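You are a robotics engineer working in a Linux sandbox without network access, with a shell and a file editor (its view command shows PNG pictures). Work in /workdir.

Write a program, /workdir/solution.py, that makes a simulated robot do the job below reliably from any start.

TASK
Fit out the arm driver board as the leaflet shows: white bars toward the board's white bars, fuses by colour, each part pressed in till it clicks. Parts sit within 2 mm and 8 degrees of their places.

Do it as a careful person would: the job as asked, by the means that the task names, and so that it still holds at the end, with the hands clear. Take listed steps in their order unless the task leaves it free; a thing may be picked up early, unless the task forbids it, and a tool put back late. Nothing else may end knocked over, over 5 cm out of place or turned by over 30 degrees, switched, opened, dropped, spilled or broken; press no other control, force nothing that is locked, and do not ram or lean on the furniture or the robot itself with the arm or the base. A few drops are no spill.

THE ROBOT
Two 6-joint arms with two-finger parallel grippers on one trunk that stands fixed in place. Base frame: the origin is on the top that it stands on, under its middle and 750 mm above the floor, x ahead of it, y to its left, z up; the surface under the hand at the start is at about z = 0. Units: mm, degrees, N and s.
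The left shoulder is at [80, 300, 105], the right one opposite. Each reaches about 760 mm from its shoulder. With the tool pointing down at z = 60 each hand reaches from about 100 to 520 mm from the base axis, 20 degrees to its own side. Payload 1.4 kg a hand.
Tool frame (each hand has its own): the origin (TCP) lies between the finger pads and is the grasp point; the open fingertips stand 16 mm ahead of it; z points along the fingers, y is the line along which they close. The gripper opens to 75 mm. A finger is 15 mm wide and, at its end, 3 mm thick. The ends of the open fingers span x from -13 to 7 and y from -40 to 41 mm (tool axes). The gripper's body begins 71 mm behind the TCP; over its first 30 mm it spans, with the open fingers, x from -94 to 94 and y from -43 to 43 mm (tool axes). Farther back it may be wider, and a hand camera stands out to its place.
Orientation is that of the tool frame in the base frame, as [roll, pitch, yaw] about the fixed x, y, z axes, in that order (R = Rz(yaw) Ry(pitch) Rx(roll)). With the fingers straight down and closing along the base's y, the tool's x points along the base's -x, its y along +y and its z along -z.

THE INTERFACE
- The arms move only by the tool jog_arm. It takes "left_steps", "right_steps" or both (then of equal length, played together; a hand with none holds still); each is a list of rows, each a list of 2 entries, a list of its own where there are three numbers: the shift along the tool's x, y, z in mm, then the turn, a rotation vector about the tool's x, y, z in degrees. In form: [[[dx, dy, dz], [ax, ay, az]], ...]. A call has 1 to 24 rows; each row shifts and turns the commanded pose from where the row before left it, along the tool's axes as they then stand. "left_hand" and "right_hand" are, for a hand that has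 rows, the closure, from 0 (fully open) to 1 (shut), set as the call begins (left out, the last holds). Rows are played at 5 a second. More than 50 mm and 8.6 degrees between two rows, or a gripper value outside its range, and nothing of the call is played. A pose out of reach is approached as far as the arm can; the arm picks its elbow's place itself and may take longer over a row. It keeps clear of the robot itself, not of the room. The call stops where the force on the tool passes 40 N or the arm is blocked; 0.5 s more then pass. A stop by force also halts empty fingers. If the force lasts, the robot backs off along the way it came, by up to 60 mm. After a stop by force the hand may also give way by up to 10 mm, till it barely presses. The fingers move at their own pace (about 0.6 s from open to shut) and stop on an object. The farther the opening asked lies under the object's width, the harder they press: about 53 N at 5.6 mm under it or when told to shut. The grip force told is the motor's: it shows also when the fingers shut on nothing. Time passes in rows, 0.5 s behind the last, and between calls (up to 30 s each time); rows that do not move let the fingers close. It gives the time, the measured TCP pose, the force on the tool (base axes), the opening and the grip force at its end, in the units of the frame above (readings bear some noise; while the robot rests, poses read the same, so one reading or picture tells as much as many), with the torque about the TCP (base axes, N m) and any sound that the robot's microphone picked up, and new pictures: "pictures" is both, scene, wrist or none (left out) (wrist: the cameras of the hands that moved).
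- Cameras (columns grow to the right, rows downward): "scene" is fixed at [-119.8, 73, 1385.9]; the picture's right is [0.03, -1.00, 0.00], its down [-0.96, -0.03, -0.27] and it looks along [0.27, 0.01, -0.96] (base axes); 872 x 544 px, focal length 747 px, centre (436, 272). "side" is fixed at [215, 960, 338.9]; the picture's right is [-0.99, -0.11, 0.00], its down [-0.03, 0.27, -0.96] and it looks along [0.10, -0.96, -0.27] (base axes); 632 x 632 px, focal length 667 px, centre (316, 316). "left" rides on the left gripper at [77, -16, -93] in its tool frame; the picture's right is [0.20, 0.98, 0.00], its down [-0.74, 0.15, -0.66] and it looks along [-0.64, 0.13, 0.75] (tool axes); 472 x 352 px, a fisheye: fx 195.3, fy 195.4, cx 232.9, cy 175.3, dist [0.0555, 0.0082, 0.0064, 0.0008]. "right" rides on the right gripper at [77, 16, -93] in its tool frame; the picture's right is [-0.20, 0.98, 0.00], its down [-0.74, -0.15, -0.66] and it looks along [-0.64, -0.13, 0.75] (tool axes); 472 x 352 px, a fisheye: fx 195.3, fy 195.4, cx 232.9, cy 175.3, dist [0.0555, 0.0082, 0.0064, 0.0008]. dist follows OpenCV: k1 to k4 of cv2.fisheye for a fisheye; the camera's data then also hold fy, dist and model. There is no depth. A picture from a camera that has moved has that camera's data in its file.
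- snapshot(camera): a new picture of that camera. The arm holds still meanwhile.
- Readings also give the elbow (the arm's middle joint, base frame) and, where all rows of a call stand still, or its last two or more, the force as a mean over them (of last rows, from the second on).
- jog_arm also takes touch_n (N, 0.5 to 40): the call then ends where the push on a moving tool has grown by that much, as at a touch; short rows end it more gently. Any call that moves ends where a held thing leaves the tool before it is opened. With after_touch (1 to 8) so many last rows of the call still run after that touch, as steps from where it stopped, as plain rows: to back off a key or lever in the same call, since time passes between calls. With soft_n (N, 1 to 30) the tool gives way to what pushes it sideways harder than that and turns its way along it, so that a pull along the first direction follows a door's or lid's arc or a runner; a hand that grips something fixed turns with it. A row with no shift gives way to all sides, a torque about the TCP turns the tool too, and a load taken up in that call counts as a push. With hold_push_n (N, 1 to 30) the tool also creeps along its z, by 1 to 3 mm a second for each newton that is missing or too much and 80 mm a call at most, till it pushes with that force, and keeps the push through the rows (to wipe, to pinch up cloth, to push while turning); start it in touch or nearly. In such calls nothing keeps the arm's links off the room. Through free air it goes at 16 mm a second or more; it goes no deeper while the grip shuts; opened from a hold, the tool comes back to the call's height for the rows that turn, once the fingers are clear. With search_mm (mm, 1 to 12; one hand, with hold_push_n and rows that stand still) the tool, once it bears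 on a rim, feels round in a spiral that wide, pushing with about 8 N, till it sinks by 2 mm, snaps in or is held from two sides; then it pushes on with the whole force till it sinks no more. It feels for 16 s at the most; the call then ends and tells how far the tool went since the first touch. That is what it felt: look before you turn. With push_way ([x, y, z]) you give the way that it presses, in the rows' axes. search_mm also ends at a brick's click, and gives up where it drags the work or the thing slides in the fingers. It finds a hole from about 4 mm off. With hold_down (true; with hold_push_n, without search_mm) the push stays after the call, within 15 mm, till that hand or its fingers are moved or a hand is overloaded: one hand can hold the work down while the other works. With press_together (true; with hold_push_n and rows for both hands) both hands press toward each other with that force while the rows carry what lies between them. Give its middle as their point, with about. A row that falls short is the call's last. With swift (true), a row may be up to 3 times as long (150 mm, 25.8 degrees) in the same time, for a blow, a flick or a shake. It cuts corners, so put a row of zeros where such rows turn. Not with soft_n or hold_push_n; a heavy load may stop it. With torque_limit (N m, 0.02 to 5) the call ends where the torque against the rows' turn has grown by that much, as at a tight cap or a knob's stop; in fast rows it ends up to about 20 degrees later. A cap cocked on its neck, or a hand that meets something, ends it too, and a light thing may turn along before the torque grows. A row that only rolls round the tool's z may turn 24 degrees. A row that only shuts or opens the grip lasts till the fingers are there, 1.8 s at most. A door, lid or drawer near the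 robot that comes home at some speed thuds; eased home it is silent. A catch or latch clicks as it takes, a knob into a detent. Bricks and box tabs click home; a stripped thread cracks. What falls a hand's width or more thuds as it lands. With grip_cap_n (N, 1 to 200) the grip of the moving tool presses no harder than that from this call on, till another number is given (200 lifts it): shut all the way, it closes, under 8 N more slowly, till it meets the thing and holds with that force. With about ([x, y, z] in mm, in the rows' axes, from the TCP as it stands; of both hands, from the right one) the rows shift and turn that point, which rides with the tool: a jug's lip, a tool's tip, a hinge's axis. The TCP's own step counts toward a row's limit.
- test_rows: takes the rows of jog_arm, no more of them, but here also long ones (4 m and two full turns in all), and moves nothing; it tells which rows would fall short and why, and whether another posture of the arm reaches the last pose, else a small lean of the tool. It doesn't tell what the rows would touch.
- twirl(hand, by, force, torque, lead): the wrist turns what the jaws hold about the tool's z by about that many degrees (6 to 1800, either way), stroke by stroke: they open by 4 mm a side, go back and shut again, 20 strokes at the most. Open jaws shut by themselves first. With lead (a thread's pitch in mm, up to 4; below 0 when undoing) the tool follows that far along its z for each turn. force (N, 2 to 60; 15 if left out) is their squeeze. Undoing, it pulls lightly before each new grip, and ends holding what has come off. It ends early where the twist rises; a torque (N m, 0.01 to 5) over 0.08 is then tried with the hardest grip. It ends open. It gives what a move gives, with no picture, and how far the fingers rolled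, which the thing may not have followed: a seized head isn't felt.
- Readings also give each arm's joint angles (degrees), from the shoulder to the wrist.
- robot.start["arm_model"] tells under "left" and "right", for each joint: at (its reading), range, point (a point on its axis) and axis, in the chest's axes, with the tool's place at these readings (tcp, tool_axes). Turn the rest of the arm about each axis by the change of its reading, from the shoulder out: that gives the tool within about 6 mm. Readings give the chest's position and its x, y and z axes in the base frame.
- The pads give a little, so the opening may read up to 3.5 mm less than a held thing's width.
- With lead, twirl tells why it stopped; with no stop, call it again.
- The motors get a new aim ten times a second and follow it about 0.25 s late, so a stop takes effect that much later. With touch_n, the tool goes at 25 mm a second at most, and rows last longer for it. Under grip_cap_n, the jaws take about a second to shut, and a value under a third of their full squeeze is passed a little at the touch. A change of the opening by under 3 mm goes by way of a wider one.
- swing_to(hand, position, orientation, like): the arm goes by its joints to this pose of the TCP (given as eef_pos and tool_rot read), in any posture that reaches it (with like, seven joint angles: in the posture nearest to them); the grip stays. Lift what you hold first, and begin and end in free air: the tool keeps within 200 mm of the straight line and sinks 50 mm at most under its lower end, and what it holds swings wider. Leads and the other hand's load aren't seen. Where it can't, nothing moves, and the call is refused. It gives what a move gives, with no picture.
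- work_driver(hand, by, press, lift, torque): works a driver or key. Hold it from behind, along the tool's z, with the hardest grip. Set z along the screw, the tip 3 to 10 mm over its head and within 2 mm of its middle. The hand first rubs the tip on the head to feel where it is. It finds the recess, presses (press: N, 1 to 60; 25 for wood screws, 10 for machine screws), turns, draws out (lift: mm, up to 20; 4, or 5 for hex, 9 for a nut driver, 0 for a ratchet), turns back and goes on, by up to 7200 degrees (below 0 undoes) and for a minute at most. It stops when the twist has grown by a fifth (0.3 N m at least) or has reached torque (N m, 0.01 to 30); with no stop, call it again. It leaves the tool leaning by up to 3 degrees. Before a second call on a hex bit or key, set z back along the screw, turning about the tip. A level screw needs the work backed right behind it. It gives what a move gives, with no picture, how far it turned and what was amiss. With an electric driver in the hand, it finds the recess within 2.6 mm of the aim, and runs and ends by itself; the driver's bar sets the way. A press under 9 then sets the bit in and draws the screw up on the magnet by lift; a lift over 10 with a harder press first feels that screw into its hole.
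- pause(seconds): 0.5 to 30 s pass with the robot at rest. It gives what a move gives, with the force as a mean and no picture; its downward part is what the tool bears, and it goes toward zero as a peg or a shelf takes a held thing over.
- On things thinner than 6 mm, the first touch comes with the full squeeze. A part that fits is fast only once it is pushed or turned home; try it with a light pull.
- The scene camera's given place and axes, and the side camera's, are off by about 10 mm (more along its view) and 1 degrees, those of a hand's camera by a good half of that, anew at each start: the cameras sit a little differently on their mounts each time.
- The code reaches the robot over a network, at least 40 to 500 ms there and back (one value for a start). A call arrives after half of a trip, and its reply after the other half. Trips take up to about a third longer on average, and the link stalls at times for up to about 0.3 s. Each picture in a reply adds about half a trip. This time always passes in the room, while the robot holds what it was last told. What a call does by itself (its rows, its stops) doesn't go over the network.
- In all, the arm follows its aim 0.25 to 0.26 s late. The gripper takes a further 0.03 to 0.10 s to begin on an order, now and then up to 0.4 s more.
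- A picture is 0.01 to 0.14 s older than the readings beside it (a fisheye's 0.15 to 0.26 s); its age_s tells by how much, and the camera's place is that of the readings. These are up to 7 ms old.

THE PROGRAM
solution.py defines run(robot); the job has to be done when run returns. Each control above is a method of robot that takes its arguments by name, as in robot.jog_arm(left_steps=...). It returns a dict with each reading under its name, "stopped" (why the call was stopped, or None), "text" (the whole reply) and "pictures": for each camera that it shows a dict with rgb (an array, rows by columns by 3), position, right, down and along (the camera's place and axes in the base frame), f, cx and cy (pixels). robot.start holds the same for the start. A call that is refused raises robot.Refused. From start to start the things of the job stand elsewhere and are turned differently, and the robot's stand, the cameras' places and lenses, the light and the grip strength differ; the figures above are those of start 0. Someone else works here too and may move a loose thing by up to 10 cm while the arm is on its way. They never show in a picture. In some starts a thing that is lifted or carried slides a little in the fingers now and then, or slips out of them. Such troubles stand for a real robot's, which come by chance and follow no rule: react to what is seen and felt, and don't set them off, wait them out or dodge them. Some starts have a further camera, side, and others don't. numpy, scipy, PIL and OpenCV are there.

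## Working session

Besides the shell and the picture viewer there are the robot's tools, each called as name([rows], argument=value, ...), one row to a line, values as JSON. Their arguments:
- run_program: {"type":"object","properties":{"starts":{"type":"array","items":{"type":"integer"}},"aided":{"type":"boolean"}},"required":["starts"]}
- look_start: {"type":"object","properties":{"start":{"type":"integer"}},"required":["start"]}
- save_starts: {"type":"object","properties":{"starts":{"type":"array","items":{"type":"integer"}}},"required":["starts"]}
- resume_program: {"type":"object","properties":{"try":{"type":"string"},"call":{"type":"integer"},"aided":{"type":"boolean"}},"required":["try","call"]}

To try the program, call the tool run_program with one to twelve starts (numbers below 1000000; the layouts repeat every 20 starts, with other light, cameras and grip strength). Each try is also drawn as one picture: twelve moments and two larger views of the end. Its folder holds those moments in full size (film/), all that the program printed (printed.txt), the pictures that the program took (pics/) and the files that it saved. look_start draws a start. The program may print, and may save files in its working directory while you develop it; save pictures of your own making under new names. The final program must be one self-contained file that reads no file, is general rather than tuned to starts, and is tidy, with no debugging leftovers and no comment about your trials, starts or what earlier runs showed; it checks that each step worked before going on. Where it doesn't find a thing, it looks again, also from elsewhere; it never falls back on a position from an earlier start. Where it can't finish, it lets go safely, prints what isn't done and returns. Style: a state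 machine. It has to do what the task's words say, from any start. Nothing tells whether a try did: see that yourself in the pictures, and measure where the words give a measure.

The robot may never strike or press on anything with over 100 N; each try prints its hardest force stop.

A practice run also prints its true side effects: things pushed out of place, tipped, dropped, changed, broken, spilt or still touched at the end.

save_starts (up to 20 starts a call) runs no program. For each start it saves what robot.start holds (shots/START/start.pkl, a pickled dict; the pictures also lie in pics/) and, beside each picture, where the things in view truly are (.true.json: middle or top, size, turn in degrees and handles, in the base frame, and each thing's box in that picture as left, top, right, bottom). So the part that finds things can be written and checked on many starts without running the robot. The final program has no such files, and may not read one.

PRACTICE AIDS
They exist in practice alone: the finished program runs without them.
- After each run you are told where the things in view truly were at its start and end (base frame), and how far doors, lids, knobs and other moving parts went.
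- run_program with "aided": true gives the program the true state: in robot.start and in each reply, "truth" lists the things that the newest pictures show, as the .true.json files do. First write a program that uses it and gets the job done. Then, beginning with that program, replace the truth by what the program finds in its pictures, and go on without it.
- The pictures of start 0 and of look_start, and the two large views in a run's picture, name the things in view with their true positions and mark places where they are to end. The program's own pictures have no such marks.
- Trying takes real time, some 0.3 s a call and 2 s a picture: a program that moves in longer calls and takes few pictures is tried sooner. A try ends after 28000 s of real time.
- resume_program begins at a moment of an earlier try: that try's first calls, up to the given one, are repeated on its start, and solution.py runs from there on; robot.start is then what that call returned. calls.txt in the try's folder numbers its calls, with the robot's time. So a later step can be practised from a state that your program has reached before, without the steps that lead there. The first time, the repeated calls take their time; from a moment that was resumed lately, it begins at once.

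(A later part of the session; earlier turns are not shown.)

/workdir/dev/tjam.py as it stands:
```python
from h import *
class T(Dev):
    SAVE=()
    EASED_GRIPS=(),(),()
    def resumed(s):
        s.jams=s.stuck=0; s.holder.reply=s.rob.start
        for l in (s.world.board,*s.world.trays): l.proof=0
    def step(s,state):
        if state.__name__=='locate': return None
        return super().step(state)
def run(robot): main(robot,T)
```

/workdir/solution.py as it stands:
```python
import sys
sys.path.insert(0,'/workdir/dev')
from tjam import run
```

```bash
cd /workdir; python3 fin.py w; cat src/j_job.py | head -360
```

```text
undefined set()
unused {'_', '__init__'}
no such attribute set()
2852 lines; long []


# -------------------------------------------------------------------- the job

class Job:
    """The state machine.  Each state is a method that returns the next state, or None at the end."""

    PATIENCE = 30    # setbacks for each seat
    SECONDS = 12000  # for the whole job
    EASED_GRIPS = (35,), (28, 18)  # in N: at a first press, and for a part that has stayed jammed
    SLIPS = exp6([(x, 0, z, 0, turn * DEG, 0) for x, z, turn in ((0, 0, 0), (0, 4, 0), (4, 1, 0), (-4, 3, 0),
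                                                                  (4, -4, 0), (0, 1, 12), (0, 1, -12))])

    def __init__(self, robot):
        self.calibration = Calibration({side: given_mount(robot.start, side) for side in SIDES})
        self.world, self.mover = World(self.calibration), Mover(robot, self.calibration)
        self.planner, self.arms, self.ear = Planner(self.mover, self.world), self.mover.arms, self.mover.ear
        self.troubles = Stopped, Blocked, robot.Refused, ValueError, cv2.error
        self.kind = self.part = self.plan = self.board = self.target = self.last_seen = self.disputed = None
        self.holder = self.held = self.width = self.watcher = None
        self.parked, self.setbacks, self.failed, self.missed, self.doubtful = set(), Counter(), [], [], []
        self.tries = self.jams = self.reviews = self.stuck = 0

    def run(self):
        state = self.survey
        while state:
            if self.setbacks[self.kind] > 4 * self.PATIENCE or self.arms[0].reply["time_s"] > self.SECONDS:
                state = self.abandon
            state = self.step(state)
        missing = [seat.kind.name for seat in self.world.seats if not (seat.taken and seat.clicked)]
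        print("Not fitted: " + ", ".join(missing) if missing else "All parts are fitted.")

    def step(self, state):
        try:
            return state()
        except self.troubles as trouble:
            self.setback(f"{state.__name__}: {trouble}")
            return self.recover

    # ---- helpers

    def setback(self, reason, weight=1):
        print(f"{self.kind.name if self.kind else 'table'}: {reason}")
        self.setbacks[self.kind] += weight
        self.stuck += weight

    def given_up(self, kind):
        return self.setbacks[kind] > self.PATIENCE * (np.sqrt(len(kind.seats)) if kind else 1)

    def survey_terrain(self, without=None):
        self.mover.terrain = self.world.terrain(without)

    def park(self, arm):
        if arm.side not in self.parked:
            out = 1 if arm.side == "left" else -1
            self.mover.travel(arm, arm.joints(tool_pose((250, 480 * out, 170), 45 * out * DEG, -20 * DEG))[0])
            self.parked.add(arm.side)

    def use(self, arm):
        """Gets the other arm out of the way."""
        self.watcher = None
        self.parked.discard(arm.side)
        self.park(self.mover.other(arm))

    def nearest_arm(self, point):
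        return min(self.arms, key=lambda arm: np.linalg.norm(point - ARM_FOOT[arm.side]) + 100 * (arm.side in self.parked))

    def cover(self, arm, points, count, distances=(200, 380)):
        """Takes pictures that together show the points well."""
        self.use(arm)
        seen, views = np.zeros(len(points)), []
        for _ in range(count):
            q, cameras = self.mover.vantages(arm, points, distances, 5000)
            gain = (np.exp(-2 * seen) * (1 - np.exp(-2 * self.mover.sharpness(arm, cameras, points) ** 2))).sum(1)
            views.append(self.mover.look_from_best(arm, q, gain / gain.max(), 10))
            seen += self.mover.sharpness(arm, views[-1].T, points) ** 2
            self.world.register(views[-1])
        return views

    def study_board(self, arm, views, count):
        """Looks at the board from postures unlike those so far."""
        self.use(arm)
        for _ in range(count):
            points = apply(self.world.place(self.world.board), grid((-80, 81), (-60, 61), 40, 15).reshape(-1, 3))
            q, cameras = self.mover.vantages(arm, points.mean(0)[None], (150, 330))
            known = [view.q for view in views if view.side == arm.side] + [arm.q]
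            novelty = np.linalg.norm(q[:, None] - known, axis=2).min(1)
            sharpness = np.minimum(self.mover.sharpness(arm, cameras, points), 0.9).mean(1)
            views.append(self.mover.look_from_best(arm, q, sharpness + 0.4 * np.minimum(novelty, 1.2)))
            self.world.register(views[-1])

    def look_at(self, point, radius, views, side=(0, 0, 1), square=0.75):
        """Adds a near view of what lies around a point, from a new direction that is fairly square to a side."""
        arm, ring = self.nearest_arm(point), point + radius * sphere(12) * (1, 1, 0.4)
        self.use(arm)
        q, cameras = self.mover.vantages(arm, point[None], (90, 230), 6000)
        eyes = cameras[:, :3, 3]
        distance = np.linalg.norm(eyes - point, axis=1)
        ways = (eyes - point) / distance[:, None]
        shown = (self.mover.sharpness(arm, cameras, ring) > 0).mean(1) + self.mover.terrain.in_sight(point, eyes)
        scores = 2 * shown + np.minimum(130 / distance, 1) + 2 * np.minimum(ways @ side, square)
        if views:
            known = np.array([(view.T[:3, 3] - point) / np.linalg.norm(view.T[:3, 3] - point) for view in views])
            scores += np.minimum(np.linalg.norm(ways[:, None] - known, axis=-1).min(1), 0.7)
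        view = self.mover.look_from_best(arm, q, scores, 12)
        self.world.register(view)
        views = views + [view.hide(*view.fingers, 4)]
        self.world.refresh(views)
        return views

    def look_closely(self, point, radius):
        """Takes two steep, near pictures from different sides of what lies around a point."""
        return self.look_at(point, radius, self.look_at(point, radius, [], square=0.92))

    def carry(self, arm, held):
        """Notes which arm has the part, and the part's pose in its tool's frame."""
        for each in self.arms:
            each.load = apply(held, self.kind.corners) if each is arm else np.zeros((0, 3))
        self.holder, self.held = arm, held

    def in_hand(self, slack=1):
        """The hold on the part as it is now."""
        return Hold(self.holder, Grasp(inv(self.held), self.width, slack=slack), self.width, 0)

    def slipped(self):
        """Whether the part is no longer held as it was when the plan was made."""
        distance, angle = gap_between(inv(self.plan.put.grasp.T), self.held)
        return distance > 4 or angle > 6 * DEG or self.holder.gap < self.width - 3.2

    def grip(self, hold, T):
        """Shuts the fingers on the part at T.  Returns its pose in the tool's frame, or None if they missed."""
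        arm, grasp = hold.arm, hold.grasp
        error = log6(inv(arm.T) @ T @ grasp.T)
        self.dev("at", arm.T, T @ grasp.T) #DEV
        if np.linalg.norm(error[:3]) > 4.5:
            self.setback("the fingers did not get to their place")
        else:
            arm.stay(5, gap=0)
            self.dev("grip", "gap %.1f of %.1f" % (arm.gap, grasp.width)) #DEV
            if -3.2 < arm.gap - grasp.width < 1.8:
                return exp6(error * (1, 0, 1, 0, 1, 0)) @ inv(grasp.T)
            self.setback(f"the fingers stopped at {arm.gap:.1f} mm, not at {grasp.width:.1f} mm")
        self.leave(arm, hold.gap)
        return None

    def lift(self, **options):
        return self.holder.slide(UP @ self.holder.T, free=False, **options)

    def leave(self, arm, gap):
        """Opens the fingers and draws them back.  Returns the view from there."""
        arm.stay(3, gap=gap)
        return arm.slide(arm.T @ BACK, free=False, still=2, pictures="wrist")

    def see_held(self, view, doubt=1.0, scenery=(), others=(), check=False):
        """Measures the part's pose in the hand.  It may have slid, but stays flat against the pads."""
        tool, pads, views = view.fingers[1], shift(z=10), [view, *others]

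        def fitted(held, mm, degrees):
            return fit(views, self.kind.model, tool @ held, carried_spread(inv(pads) @ held, mm, degrees),
                       ((2, 3), (1, 6)), [view.fingers, *scenery], stiffness=2, wobble=[0] + [0.25] * len(others))

        found = fitted(self.held, doubt * np.array([0.4, 0.2, 0.4]), doubt * np.array([0.4, 1, 0.4]))
        slid = max((fitted(pads @ slip @ inv(pads) @ self.held, (3, 0.4, 3), (0.7, 8, 0.7)) for slip in self.SLIPS),
                   key=lambda each: each.explained)
        self.dev("held", found, tool @ self.held, slid) #DEV
        surely = slid.explained > 1.1 * found.explained + (10 if others else 45)
        self.carry(self.holder, inv(tool) @ (slid if surely else found).T)
        if check and self.holder.gap > 0.6:
            self.check_turn(views, tool @ self.held, [view.fingers, *scenery])

    def check_turn(self, views, T, scenery):
        """Sets the hold right if views of the part at T show it to be another way round.  Tells whether they do."""
        turn = self.kind.mistake(views, T, scenery, self.held[1, :3])
        if turn is not None:
            self.setback("it is held another way round", 0.5)
            self.carry(self.holder, self.held @ turn)
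        return turn is not None

    def see_board(self, view, T):
        """Measures the board's pose past the fingers and the part at T.  Returns the fit, or None."""
        found = self.world.board.match(view.hide(*view.fingers, 4).hide(self.kind.model, T, 4), self.board, 0.05)
        self.dev("board", found, self.board) #DEV
        if found:
            self.board = found.T
        return found

    def watch(self, arm, T):
        """The watcher's view of a part at T, if there is one, with its camera set right by the board."""
        if not self.watcher:
            return []
        view = self.watcher.stay(1, pictures="wrist")
        view = view.hide(*view.fingers, 4).hide(Model(hand_solids(arm.side, arm.gap)[-2:]), arm.T, 4)
        return self.world.pinned(view, view.hide(Model(finger_solids(arm.gap)), arm.T, 5).hide(self.kind.model, T, 5), self.board)

    def see_both(self, view, watched=True):
        """Measures the board and the part over it; False if the board is not there any more."""
        before, T = self.board, view.fingers[1] @ self.held
        if not self.see_board(view, T) or gap_between(before @ self.plan.goal, self.board @ self.plan.goal)[0] > 8:
            return False
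        others = self.watch(self.holder, T) if watched else []
        self.see_held(view, 2.5 if others else 0.7, [(self.world.board.model, self.board)], others, watched)
        self.dev("offset", self.offset() / spread(1, 1)) #DEV
        return True

    def see_offered(self, view, T, across, along):
        """Measures the pose of the part in the other hand; it is within some mm of T across and along the sight."""
        giver, sight = self.holder, pose(turns([self.kind.middle(T) - view.T[:3, 3]], 1)[0])
        view, start = view.hide(palm_model(giver.gap), T @ inv(self.held), 6), T
        sigma = carried_spread(sight @ pose(T[:3, :3]) @ shift(*-self.kind.centre), (across, across, along), 1.2)
        for levels in (((3, 3), (2, 4)), ((2, 2), (1, 6))):
            fingers = Model(finger_solids(giver.gap)), T @ inv(self.held)
            found = fit([view], self.kind.model, start, sigma, levels, [view.fingers, fingers], stiffness=2)
            T = found.T
        self.dev("offered", found, start) #DEV
        return T

    def offset(self):
        """Of the part in hand from its seat."""
        return log6(inv(self.board @ self.plan.goal) @ self.holder.T @ self.held)

    def over_seat(self, height, x=0.0, y=0.0):
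        """The tool's pose with the part's pins at a height over their socket."""
        return self.board @ self.plan.goal @ shift(x, y, self.kind.travel + height) @ inv(self.held)

    def aim(self):
        """Where to set the pins: at the offset that is likeliest to fit, given those that did not."""
        offsets = grid((-3, 3.1), (-3, 3.1), 0.3).reshape(-1, 3)[:, :2]

        def fits(others):
            return np.exp(-(np.linalg.norm(offsets[:, None] - np.reshape(others, (-1, 2)), axis=-1) / 1.3) ** 3)

        belief = np.exp(-(offsets ** 2).sum(1) / 2) * (1 - 0.7 * fits(self.missed)).prod(1)
        return offsets[(fits(offsets) @ belief).argmax()]

    def free_seats(self):
        return [seat for seat in self.world.seats if seat.kind is self.kind and not seat.taken]

    # ---- states: finding things

    def survey(self):
        """Finds the board, the trays, the leaflet and the parts, and calibrates the arms by them."""
        world, views, self.stuck = self.world, [], 0
        self.survey_terrain()
        for arm, out in zip(self.arms, (1, -1)):
            if arm.gap < arm.OPEN - 2:
                self.park(arm)
                arm.stay(3, gap=arm.OPEN)
            points = grid((90, 600), (-40, 640), 35, 10).reshape(-1, 3) * (1, out, 1)
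            views += self.cover(arm, points[np.linalg.norm(points - ARM_FOOT[arm.side], axis=1) > 70], 7)
            if not arm.measured:
                arm.find_fingers(views[-7:])
                arm.note_lens()
        for landmark in (world.board, *world.trays):
            if world.place(landmark) is None and (T := world.guess(landmark, views)) is not None:
                views += self.cover(self.nearest_arm(T[:3, 3]), apply(T, landmark.keys), 2)
        if not world.complete():
            self.setback("the board or a tray was not found", 8)
            return self.finish if self.given_up(self.kind) else self.survey
        world.refresh(views)
        leaflet = find_leaflet([view.hide(*view.fingers, 8) for view in views])
        world.leaflet = world.leaflet if leaflet is None else leaflet
        self.survey_terrain()
        for arm in self.arms[::-1]:
            self.study_board(arm, views, 3)
        world.refresh(views)
        world.spot_parts([view.hide(*view.fingers, 8) for view in views], (70, 620), np.add(world.sides(), (-80, 80)))
        return self.choose

    def choose(self):
        """Takes a part of the first step of the leaflet that is not done."""
        if self.doubtful:
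            return self.inspect
        kinds = [seat.kind for seat in self.world.seats if not seat.taken and not self.given_up(seat.kind)]
        if not kinds:
            return self.review
        self.kind = min(kinds, key=lambda kind: (kind.step, self.setbacks[kind] // 8))
        parts = [part for part in self.world.parts if part.kind is self.kind]
        if not parts:
            self.setback("none is in sight", 5)
            return self.survey
        self.part = min(parts, key=lambda part: (part.misses, -part.score))
        return self.locate

    def locate(self):
        """Measures the part and its neighbours from near."""
        world, part = self.world, self.part
        if self.given_up(self.kind):
            return self.choose
        if self.stuck > 14 or not world.complete():
            return self.survey
        self.survey_terrain()
        views = self.look_closely(part.middle, part.kind.radius + 8)
        poses = world.measure(part, views, self.mover.terrain)
        for top in [T[:3, 2] for T in poses[:2]] or [(0, 0, 1)]:
            if len(poses) != 1:
                views = self.look_at(part.middle, part.kind.radius + 8, views, top)
                poses = world.measure(part, views, self.mover.terrain)
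        if not poses:
            self.setback("it is not where it was")
            world.parts.remove(part)
            self.last_seen = part.middle
            return self.search
        for other in world.near(part.middle, 110):
            if other is not part and not world.measure(other, views, self.mover.terrain):
                if np.linalg.norm(other.middle - part.middle) < 0.8 * (other.kind.radius + part.kind.radius):
                    world.parts.remove(other)
        return self.decide

    def search(self):
        """Looks all over the table around the place where the part was last."""
        world, (x, y) = self.world, self.last_seen[:2, None] + (-135, 135)
        self.survey_terrain()
        views = self.cover(self.nearest_arm(self.last_seen), grid(x, y, 20, 10).reshape(-1, 3), 4, (160, 300))
        world.refresh(views)
        world.spot_parts([view.hide(*view.fingers, 5) for view in views], x, y)
        return self.survey if self.kind in world.dropped and world.wanted(self.kind) > 0 else self.choose

    def find_board(self):
        """Looks for the board from higher up, with the part in hand."""
        self.setback("the board is not where it was")
        points = apply(self.world.place(self.world.board), grid((-170, 171), (-150, 151), 30, 15).reshape(-1, 3))
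        self.cover(self.holder, points, 2, (240, 380))
        return self.route

    # ---- states: moving a part

    def decide(self):
        """Chooses a grasp on the part.  If none leads to its seat, the part is first tipped or dragged."""
        part, planner = self.part, self.planner
        self.survey_terrain(part)
        picks = planner.picks(part.kind.grasps, part.T)
        if not picks and part.misses < 2:
            picks = planner.picks([replace(grasp, slack=1) for grasp in part.kind.grasps], part.T)
        if not picks or part.misses > (3 if part.kind.keyed else max(3.5 - picks[0].cost, 0)):
            return self.drag
        for pick in picks:
            pick.cost += sum(pick.arm is other.arm and pick.grasp.T[:3, 1] @ other.grasp.T[:3, 1] > 0.9
                             for other in self.failed)
        self.plan = planner.plan(part.kind, part.T, sorted(picks, key=lambda pick: pick.cost), self.free_seats())
        if not self.plan:
            self.setback("no way to its seat as it lies", 2)
            pick = min(picks, key=lambda pick: pick.cost - 4 * min(lean_of(part.T @ pick.grasp.T), 0.55))
            self.plan = planner.anywhere(part.kind, pick)
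        self.dev("plan", self.plan) #DEV
        return self.hover

    def drag(self):
        """Draws the part a little way with the shut fingertips on its top."""
        part, tip = self.part, (0, 0, TIP)
        self.setback("it cannot be taken where it lies", 2)
        part.misses = 0
        arm, start, way = self.planner.drag(part)
        self.survey_terrain()
        self.use(arm)
        self.mover.travel(arm, arm.joints(start @ BACK)[0], gap=0, still=3)
        arm.slide(start @ shift(z=-18))
        arm.halt_over(start, 5)
        arm.settle(start, tip, 1, 3)
        arm.slide(shift(*way) @ arm.T, 4, free=False, still=2, lead=arm.give(arm.q, tip, way / 16 - (0, 0, 3)))
        arm.lower(-10 / arm.lever(arm.T))
```

```bash
cd /workdir; sed -n 361,700p src/j_job.py
```

```text
        arm.slide(UP @ arm.T, free=False)
        part.T, part.exact = shift(*way / 2) @ part.T, False
        return self.locate

    def hover(self):
        """Checks from just over the part that it still lies as it was seen."""
        part, hold = self.part, self.plan.pick
        arm, kind = hold.arm, part.kind
        self.survey_terrain()
        self.use(arm)
        view = self.mover.travel(arm, arm.joints(part.T @ hold.grasp.T @ BACK)[0], gap=hold.gap, still=3, pictures="wrist")
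        scenery = [*self.world.scenery(part), view.fingers]
        found = fit([view], kind.model, part.T, carried_spread(pose(part.T[:3, :3]), (2.5, 2.5, 0.7), (1, 1, 2.5)),
                    ((2, 4), (1, 6)), scenery, stiffness=2)
        self.dev("hover", found, part.T) #DEV
        settled = self.disputed is not None and np.linalg.norm(self.disputed - part.middle) < 5
        if found.hidden:
            return self.pick
        self.disputed = part.middle
        if found.support < 0.35 or found.merit < 300 or gap_between(part.T, found.T)[0] > 7:
            if settled:
                return self.pick
            self.setback("it seems to have moved")
            return self.locate
        part.T = found.T
        turn = None if settled else kind.mistake([view], part.T, scenery)
        if turn is None:
            return self.pick
        self.setback("it lies another way round", 0.5)
        part.T = part.T @ turn
        return self.decide

    def pick(self):
        """Takes the part and lifts it."""
        part, hold, arm = self.part, self.plan.pick, self.plan.pick.arm
        part.misses, self.failed, self.disputed, self.tries = part.misses + 1, self.failed + [hold], None, 0
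        target = part.T @ hold.grasp.T
        on_floor = self.mover.terrain.height(apply(target, finger_points(hold.grasp.width))).min() < 1.5
        arm.slide(target @ shift(z=-18))
        arm.halt_over(target, 5)
        arm.settle(target, (0, 0, TIP), 0.4 + 0.08 * (hold.gap - hold.grasp.width), 3.5 * on_floor)
        held = self.grip(hold, part.T)
        if held is None:
            return self.locate
        self.world.parts.remove(part)
        self.carry(arm, held)
        self.width = hold.grasp.width
        self.survey_terrain()
        self.ear.clicked = False
        self.see_held(self.lift(still=2, pictures="wrist"), 3, check=True)
        return self.route

    def route(self):
        """Chooses what to do with the part as it is held now."""
        if self.holder.gap < 0.6:
            return self.lose
        self.survey_terrain()
        if self.holder.gap < self.width - 3.2 or self.tries > 10 or self.given_up(self.kind):
            self.setback("it cannot go on as it is held", 2)
            return self.let_go
        self.plan = self.planner.plan(self.kind, self.part.T, [self.in_hand()], self.free_seats())
        self.dev("plan", self.plan) #DEV
        if not self.plan:
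            self.setback("no way to its seat as it is held", 2)
            return self.let_go
        if self.plan.station is not None:
            return self.hand_over
        return self.insert if self.plan.seat else self.set_down

    def hand_over(self):
        """One hand holds the part out, and the other takes it."""
        giver, hold = self.holder, self.plan.put
        taker, play = hold.arm, hold.grasp.width + 9
        self.use(giver)
        view = self.mover.travel(giver, giver.joints(self.plan.station @ inv(self.held))[0], still=2, pictures="wrist")
        self.see_held(view, check=True)
        distance, angle = gap_between(inv(self.plan.pick.grasp.T), self.held)
        if distance > 4 or angle > 6 * DEG or giver.gap < self.width - 3.2:
            self.setback("it has slid in the fingers", 0.5)
            return self.route
        self.parked.clear()
        T = giver.T @ self.held
        view = self.mover.travel(taker, taker.over(T @ hold.grasp.T, 70), gap=play, still=3, pictures="wrist")
        T = self.see_offered(view, T, 3, 0.7)
        offering = T @ inv(self.held)
        if self.check_turn([view.hide(palm_model(giver.gap), offering, 6)], T,
                           [view.fingers, (Model(finger_solids(giver.gap)), offering)]):
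            return self.route
        T = self.see_offered(taker.halt_over(T @ hold.grasp.T, 26, still=2, pictures="wrist"), T, 1.2, 0.4)
        taker.settle(T @ hold.grasp.T, (0, 0, TIP), 0.5)
        held = self.grip(hold, T)
        if held is None:
            self.tries += 4
            taker.halt_over(T @ hold.grasp.T, 80)
            return self.route
        self.carry(taker, held)
        self.width, opening, self.tries = hold.grasp.width, self.width + 9, 0
        giver.stay(3, gap=opening)
        giver.slide(giver.T @ shift(z=-70), free=False)
        self.see_held(taker.stay(1, pictures="wrist"), 3, check=True)
        return self.route

    def set_down(self):
        """Puts the part down on free ground."""
        arm, goal = self.holder, self.plan.goal
        self.use(arm)
        self.see_held(self.mover.travel(arm, arm.joints(UP @ goal @ inv(self.held))[0], still=2, pictures="wrist"))
        if arm.gap < 0.6:
            return self.lose
        arm.halt_over(goal @ inv(self.held), 5)
        arm.settle(goal @ inv(self.held), self.held[:3, 3], 3, 1.5)
        self.part = Part(self.kind, goal, self.part.score)
        self.world.parts.append(self.part)
        self.carry(None, None)
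        self.leave(arm, self.plan.put.gap)
        return self.locate

    def let_go(self):
        """Puts the part down wherever that can be done."""
        self.plan = self.planner.anywhere(self.kind, self.in_hand())
        return self.set_down

    def lose(self):
        """Notes that the part has fallen."""
        self.setback("it slipped out of the fingers")
        self.world.dropped.add(self.kind)
        self.last_seen = self.holder.T[:3, 3]
        self.carry(None, None)
        return self.survey if self.last_seen[2] > 250 else self.search

    # ---- states: fitting a part

    def insert(self):
        """Carries the part over its seat and measures both."""
        arm, world = self.holder, self.world
        self.use(arm)
        self.board = expected = world.place(world.board)
        view = self.mover.travel(arm, arm.joints(self.over_seat(30))[0], still=2, pictures="wrist")
        found = self.see_board(view, view.fingers[1] @ self.held)
        if not found:
            return self.find_board
        self.board = world.learn(world.board, view, found)
        self.see_held(view, 1, [(world.board.model, self.board)])
        self.missed = []
        distance, angle = gap_between(expected @ self.plan.goal, self.board @ self.plan.goal)
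        if distance < 8 and angle < 5 * DEG and not self.slipped():
            return self.post_watcher
        self.setback("the board or the part has shifted", 0.5)
        return self.route

    def post_watcher(self):
        """Brings the free hand to where its camera shows the part and its seat from another side."""
        watcher, tool = self.mover.other(self.holder), self.over_seat(3)
        self.survey_terrain()
        q, scores = self.planner.lookouts(self.holder, tool, apply(tool @ self.held, self.kind.corners))
        self.parked.discard(watcher.side)
        self.watcher = watcher
        if not self.mover.go_to_best(watcher, q[scores > 0.15], scores[scores > 0.15], 14):
            self.use(self.holder)
        self.dev("lookout", "%d, best %.2f, at %s" % (len(q), scores.max(initial=0), (watcher.T @ watcher.mount)[:3, 3] - tool[:3, 3])) #DEV
        return self.approach

    def approach(self):
        """Brings the pins to just over their socket."""
        self.holder.halt_over(self.over_seat(0), 7, still=2, pictures="wrist")
        return self.align

    def align(self):
        """Measures the part against its socket, and sets the wrist so that the pins will meet their slots."""
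        arm, board = self.holder, self.board
        self.tries += 1
        steady, error = self.see_both(arm.view()), self.offset()
        aside, rise = np.linalg.norm(error[:2]), error[2] - self.kind.travel
        self.jams = self.jams + 1 if rise < -1.5 and aside < 2.3 + 0.3 * self.tries else 0
        if self.jams:
            self.board = board
            return self.unjam
        if not steady or self.slipped() or self.tries > 10:
            self.setback("it has to be held otherwise" if steady else "the board has moved", 0.5 if steady else 1)
            self.lift()
            return self.route
        if aside > 6 or not -1 < rise < 16 or np.linalg.norm(error[3:5]) > 4 * DEG:
            arm.slide(shift(z=max(18 - rise, 4)) @ arm.T, free=False)
            return self.approach
        if rise < 4:
            arm.lower((rise - 7) / arm.lever(arm.T))
        self.target = self.over_seat(0, *self.aim())
        arm.trim(self.target, self.held[:3, 3], 0.45)
        return self.press

    def press(self):
        """Presses the part in.

        If it has entered its socket without a click, it is pressed harder; then the grip eases so that it can right itself.
        """
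        arm, board, pins, down = self.holder, self.board, self.held[:3, 3], -self.board[:3, 2]
        self.dev("aim", "%s left %s" % (self.aim(), (arm.miss(self.target, pins) * (0, 0, 0, 240, 170, 57))[3:])) #DEV
        view, entered = arm.lower(arm.miss(self.target, pins)[1], pins, 22 * down, pictures="wrist"), self.jams > 0
        self.dev("push", "offset %s force %s" % (self.offset() / spread(1, 1), arm.reply[arm.side + "_force"])) #DEV
        if not self.ear.clicked and self.see_both(view, watched=False):
            error = self.offset()
            self.missed.append(error[:2])
            entered |= error[2] < self.kind.travel - 1.3 and np.linalg.norm(error[:2]) < 2
        if entered and not self.ear.clicked:
            arm.press_on(pins, 8 * down)
            self.dev("more", "offset %s force %s" % (self.offset() / spread(1, 1), arm.reply[arm.side + "_force"])) #DEV
            arm.ease_grip(self.EASED_GRIPS[self.jams])
        self.board = board
        arm.lower(0)
        if self.ear.clicked:
            return self.release
        self.setback("it did not click", 0.5)
        arm.lower((self.offset()[2] - self.kind.travel - 8) / arm.lever(arm.T), pictures="wrist")
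        return self.release if self.ear.clicked else self.align

    def unjam(self):
        """The part has stayed in its socket as the hand rose, so a lift would take the board along."""
        self.setback("it is jammed in its socket")
        self.target = self.over_seat(0)
        if self.jams < len(self.EASED_GRIPS):
            return self.press
        self.holder.lower(self.holder.miss(self.over_seat(-3), self.held[:3, 3])[1])
        return self.release

    def release(self):
        """Lets go of the part and checks that it stays in its seat."""
        arm, seat, world = self.holder, self.plan.seat, self.world
        self.carry(None, None)
        self.failed, self.doubtful, self.stuck = [], [seat], 0
        world.mark(seat, True)
        seat.clicked = self.ear.clicked
        view = self.leave(arm, self.plan.put.gap)
        if not self.ear.clicked:
            return self.press_home
        view = view.hide(*view.fingers, 3)
        views = world.pinned(view, view, self.board) + self.watch(arm, self.board @ seat.T)
        if world.shows_fitted(views, self.board, seat):
            self.doubtful = []
        return self.choose

    def press_home(self):
        """Presses with the shut fingertips on top of a part that stands in its socket and has not clicked."""
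        arm, seat, kind = self.plan.put.arm, self.plan.seat, self.kind
        top = apply(self.board @ self.plan.goal, [(*kind.core[:2], kind.corners[:, 2].max() + 2)])[0]
        tool = pose(arm.T[:3, :3], top) @ shift(z=-TIP)
        self.use(arm)
        arm.slide(tool @ BACK, gap=0, still=3)
        for newtons in (20, 28):
            if not self.ear.clicked:
                arm.halt_over(tool, 7)
                arm.settle(tool, (0, 0, TIP), 0.7, newtons)
                arm.lower(-10 / arm.lever(arm.T))
        seat.clicked = self.ear.clicked
        arm.slide(tool @ BACK, free=False)
        return self.choose

    def inspect(self):
        """Takes a close look at a seat that is in doubt.  If its part is not right, that counts as a loose one."""
        seat, world = self.doubtful.pop(), self.world
        self.survey_terrain()
        for _ in range(2):
            self.last_seen = seat.kind.middle(world.place(world.board) @ seat.T)
            views = self.look_closely(self.last_seen, 60)
            board = world.place(world.board)
            views = [pinned for view in views for pinned in world.pinned(view, view, board)]
            if not views or world.shows_fitted(views, board, seat):
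                return self.choose
        self.kind = seat.kind
        self.setback("it is not in its seat", 3)
        world.mark(seat, False)
        world.dropped.add(seat.kind)
        return self.search

    def recover(self):
        """Frees the hands after a stop, and goes on with whatever is in hand."""
        for arm in sorted(self.arms, key=lambda arm: (arm is self.holder, -arm.T[2, 3])):
            if arm.adrift:
                arm.resync()
            if arm is self.holder and self.ear.clicked and self.plan and self.plan.seat:
                return self.release
            at_work = arm.T[2, 3] < 65 or gap_between(*(each.T for each in self.arms))[0] < 80
            with contextlib.suppress(Stopped):
                if at_work and arm is self.holder:
                    self.lift()
                elif at_work and arm is not self.watcher:
                    self.leave(arm, min(arm.gap + 6, arm.OPEN))
            self.mover.ease(arm)
        if self.holder:
            return self.route
        return self.choose if self.world.complete() else self.survey

    # ---- states: the end

    def review(self):
        """Looks over all the seats once more."""
        world = self.world
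        if self.reviews == 2:
            return self.finish
        self.reviews += 1
        self.survey_terrain()
        views = self.look_closely(world.place(world.board)[:3, 3] + (0, 0, 30), 105)
        board = world.place(world.board)
        views = [pinned for view in views for pinned in world.pinned(view, view, board)]
        self.doubtful = [seat for seat in world.seats if seat.taken and not world.shows_fitted(views, board, seat)]
        return self.inspect if self.doubtful else self.finish

    def finish(self):
        """Takes both hands clear."""
        self.survey_terrain()
        for arm in sorted(self.arms, key=lambda arm: -arm.T[2, 3]):
            self.park(arm)

    def abandon(self):
        """Puts down what is held and takes the hands clear, as far as that can be done."""
        with contextlib.suppress(*self.troubles):
            if self.holder:
                self.let_go()
                self.set_down()
        with contextlib.suppress(*self.troubles):
            self.finish()


def run(robot):
    Job(robot).run()
```

```bash
cd /workdir; cp solution.py dev/final_031.py; cp -r src dev/src_031; md5sum solution.py; head -30 solution.py
```

```text
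798d477c4200cb6b50255665c98fde12  solution.py
"""Fits out the arm driver board with its thirteen parts, in the leaflet's order.

Everything is seen with the hand cameras, by matching rendered models to the
pictures.  Units are mm and radians; poses are 4 x 4 matrices.
"""
import contextlib
import copy
import itertools
from collections import Counter
from dataclasses import dataclass, replace
from functools import cached_property

import cv2
import numpy as np
from scipy.spatial import ConvexHull
from scipy.spatial.transform import Rotation

DEG = np.pi / 180
SIDES = ("left", "right")


# ------------------------------------------------------------------ geometry

def rot(axis, angle):
    """Rotation matrices about a coordinate axis."""
    angle = np.asarray(angle, float)
    i, j = (axis + 1) % 3, (axis + 2) % 3
    R = np.zeros(angle.shape + (3, 3))
    R[..., axis, axis] = 1
    R[..., i, i] = R[..., j, j] = np.cos(angle)
```

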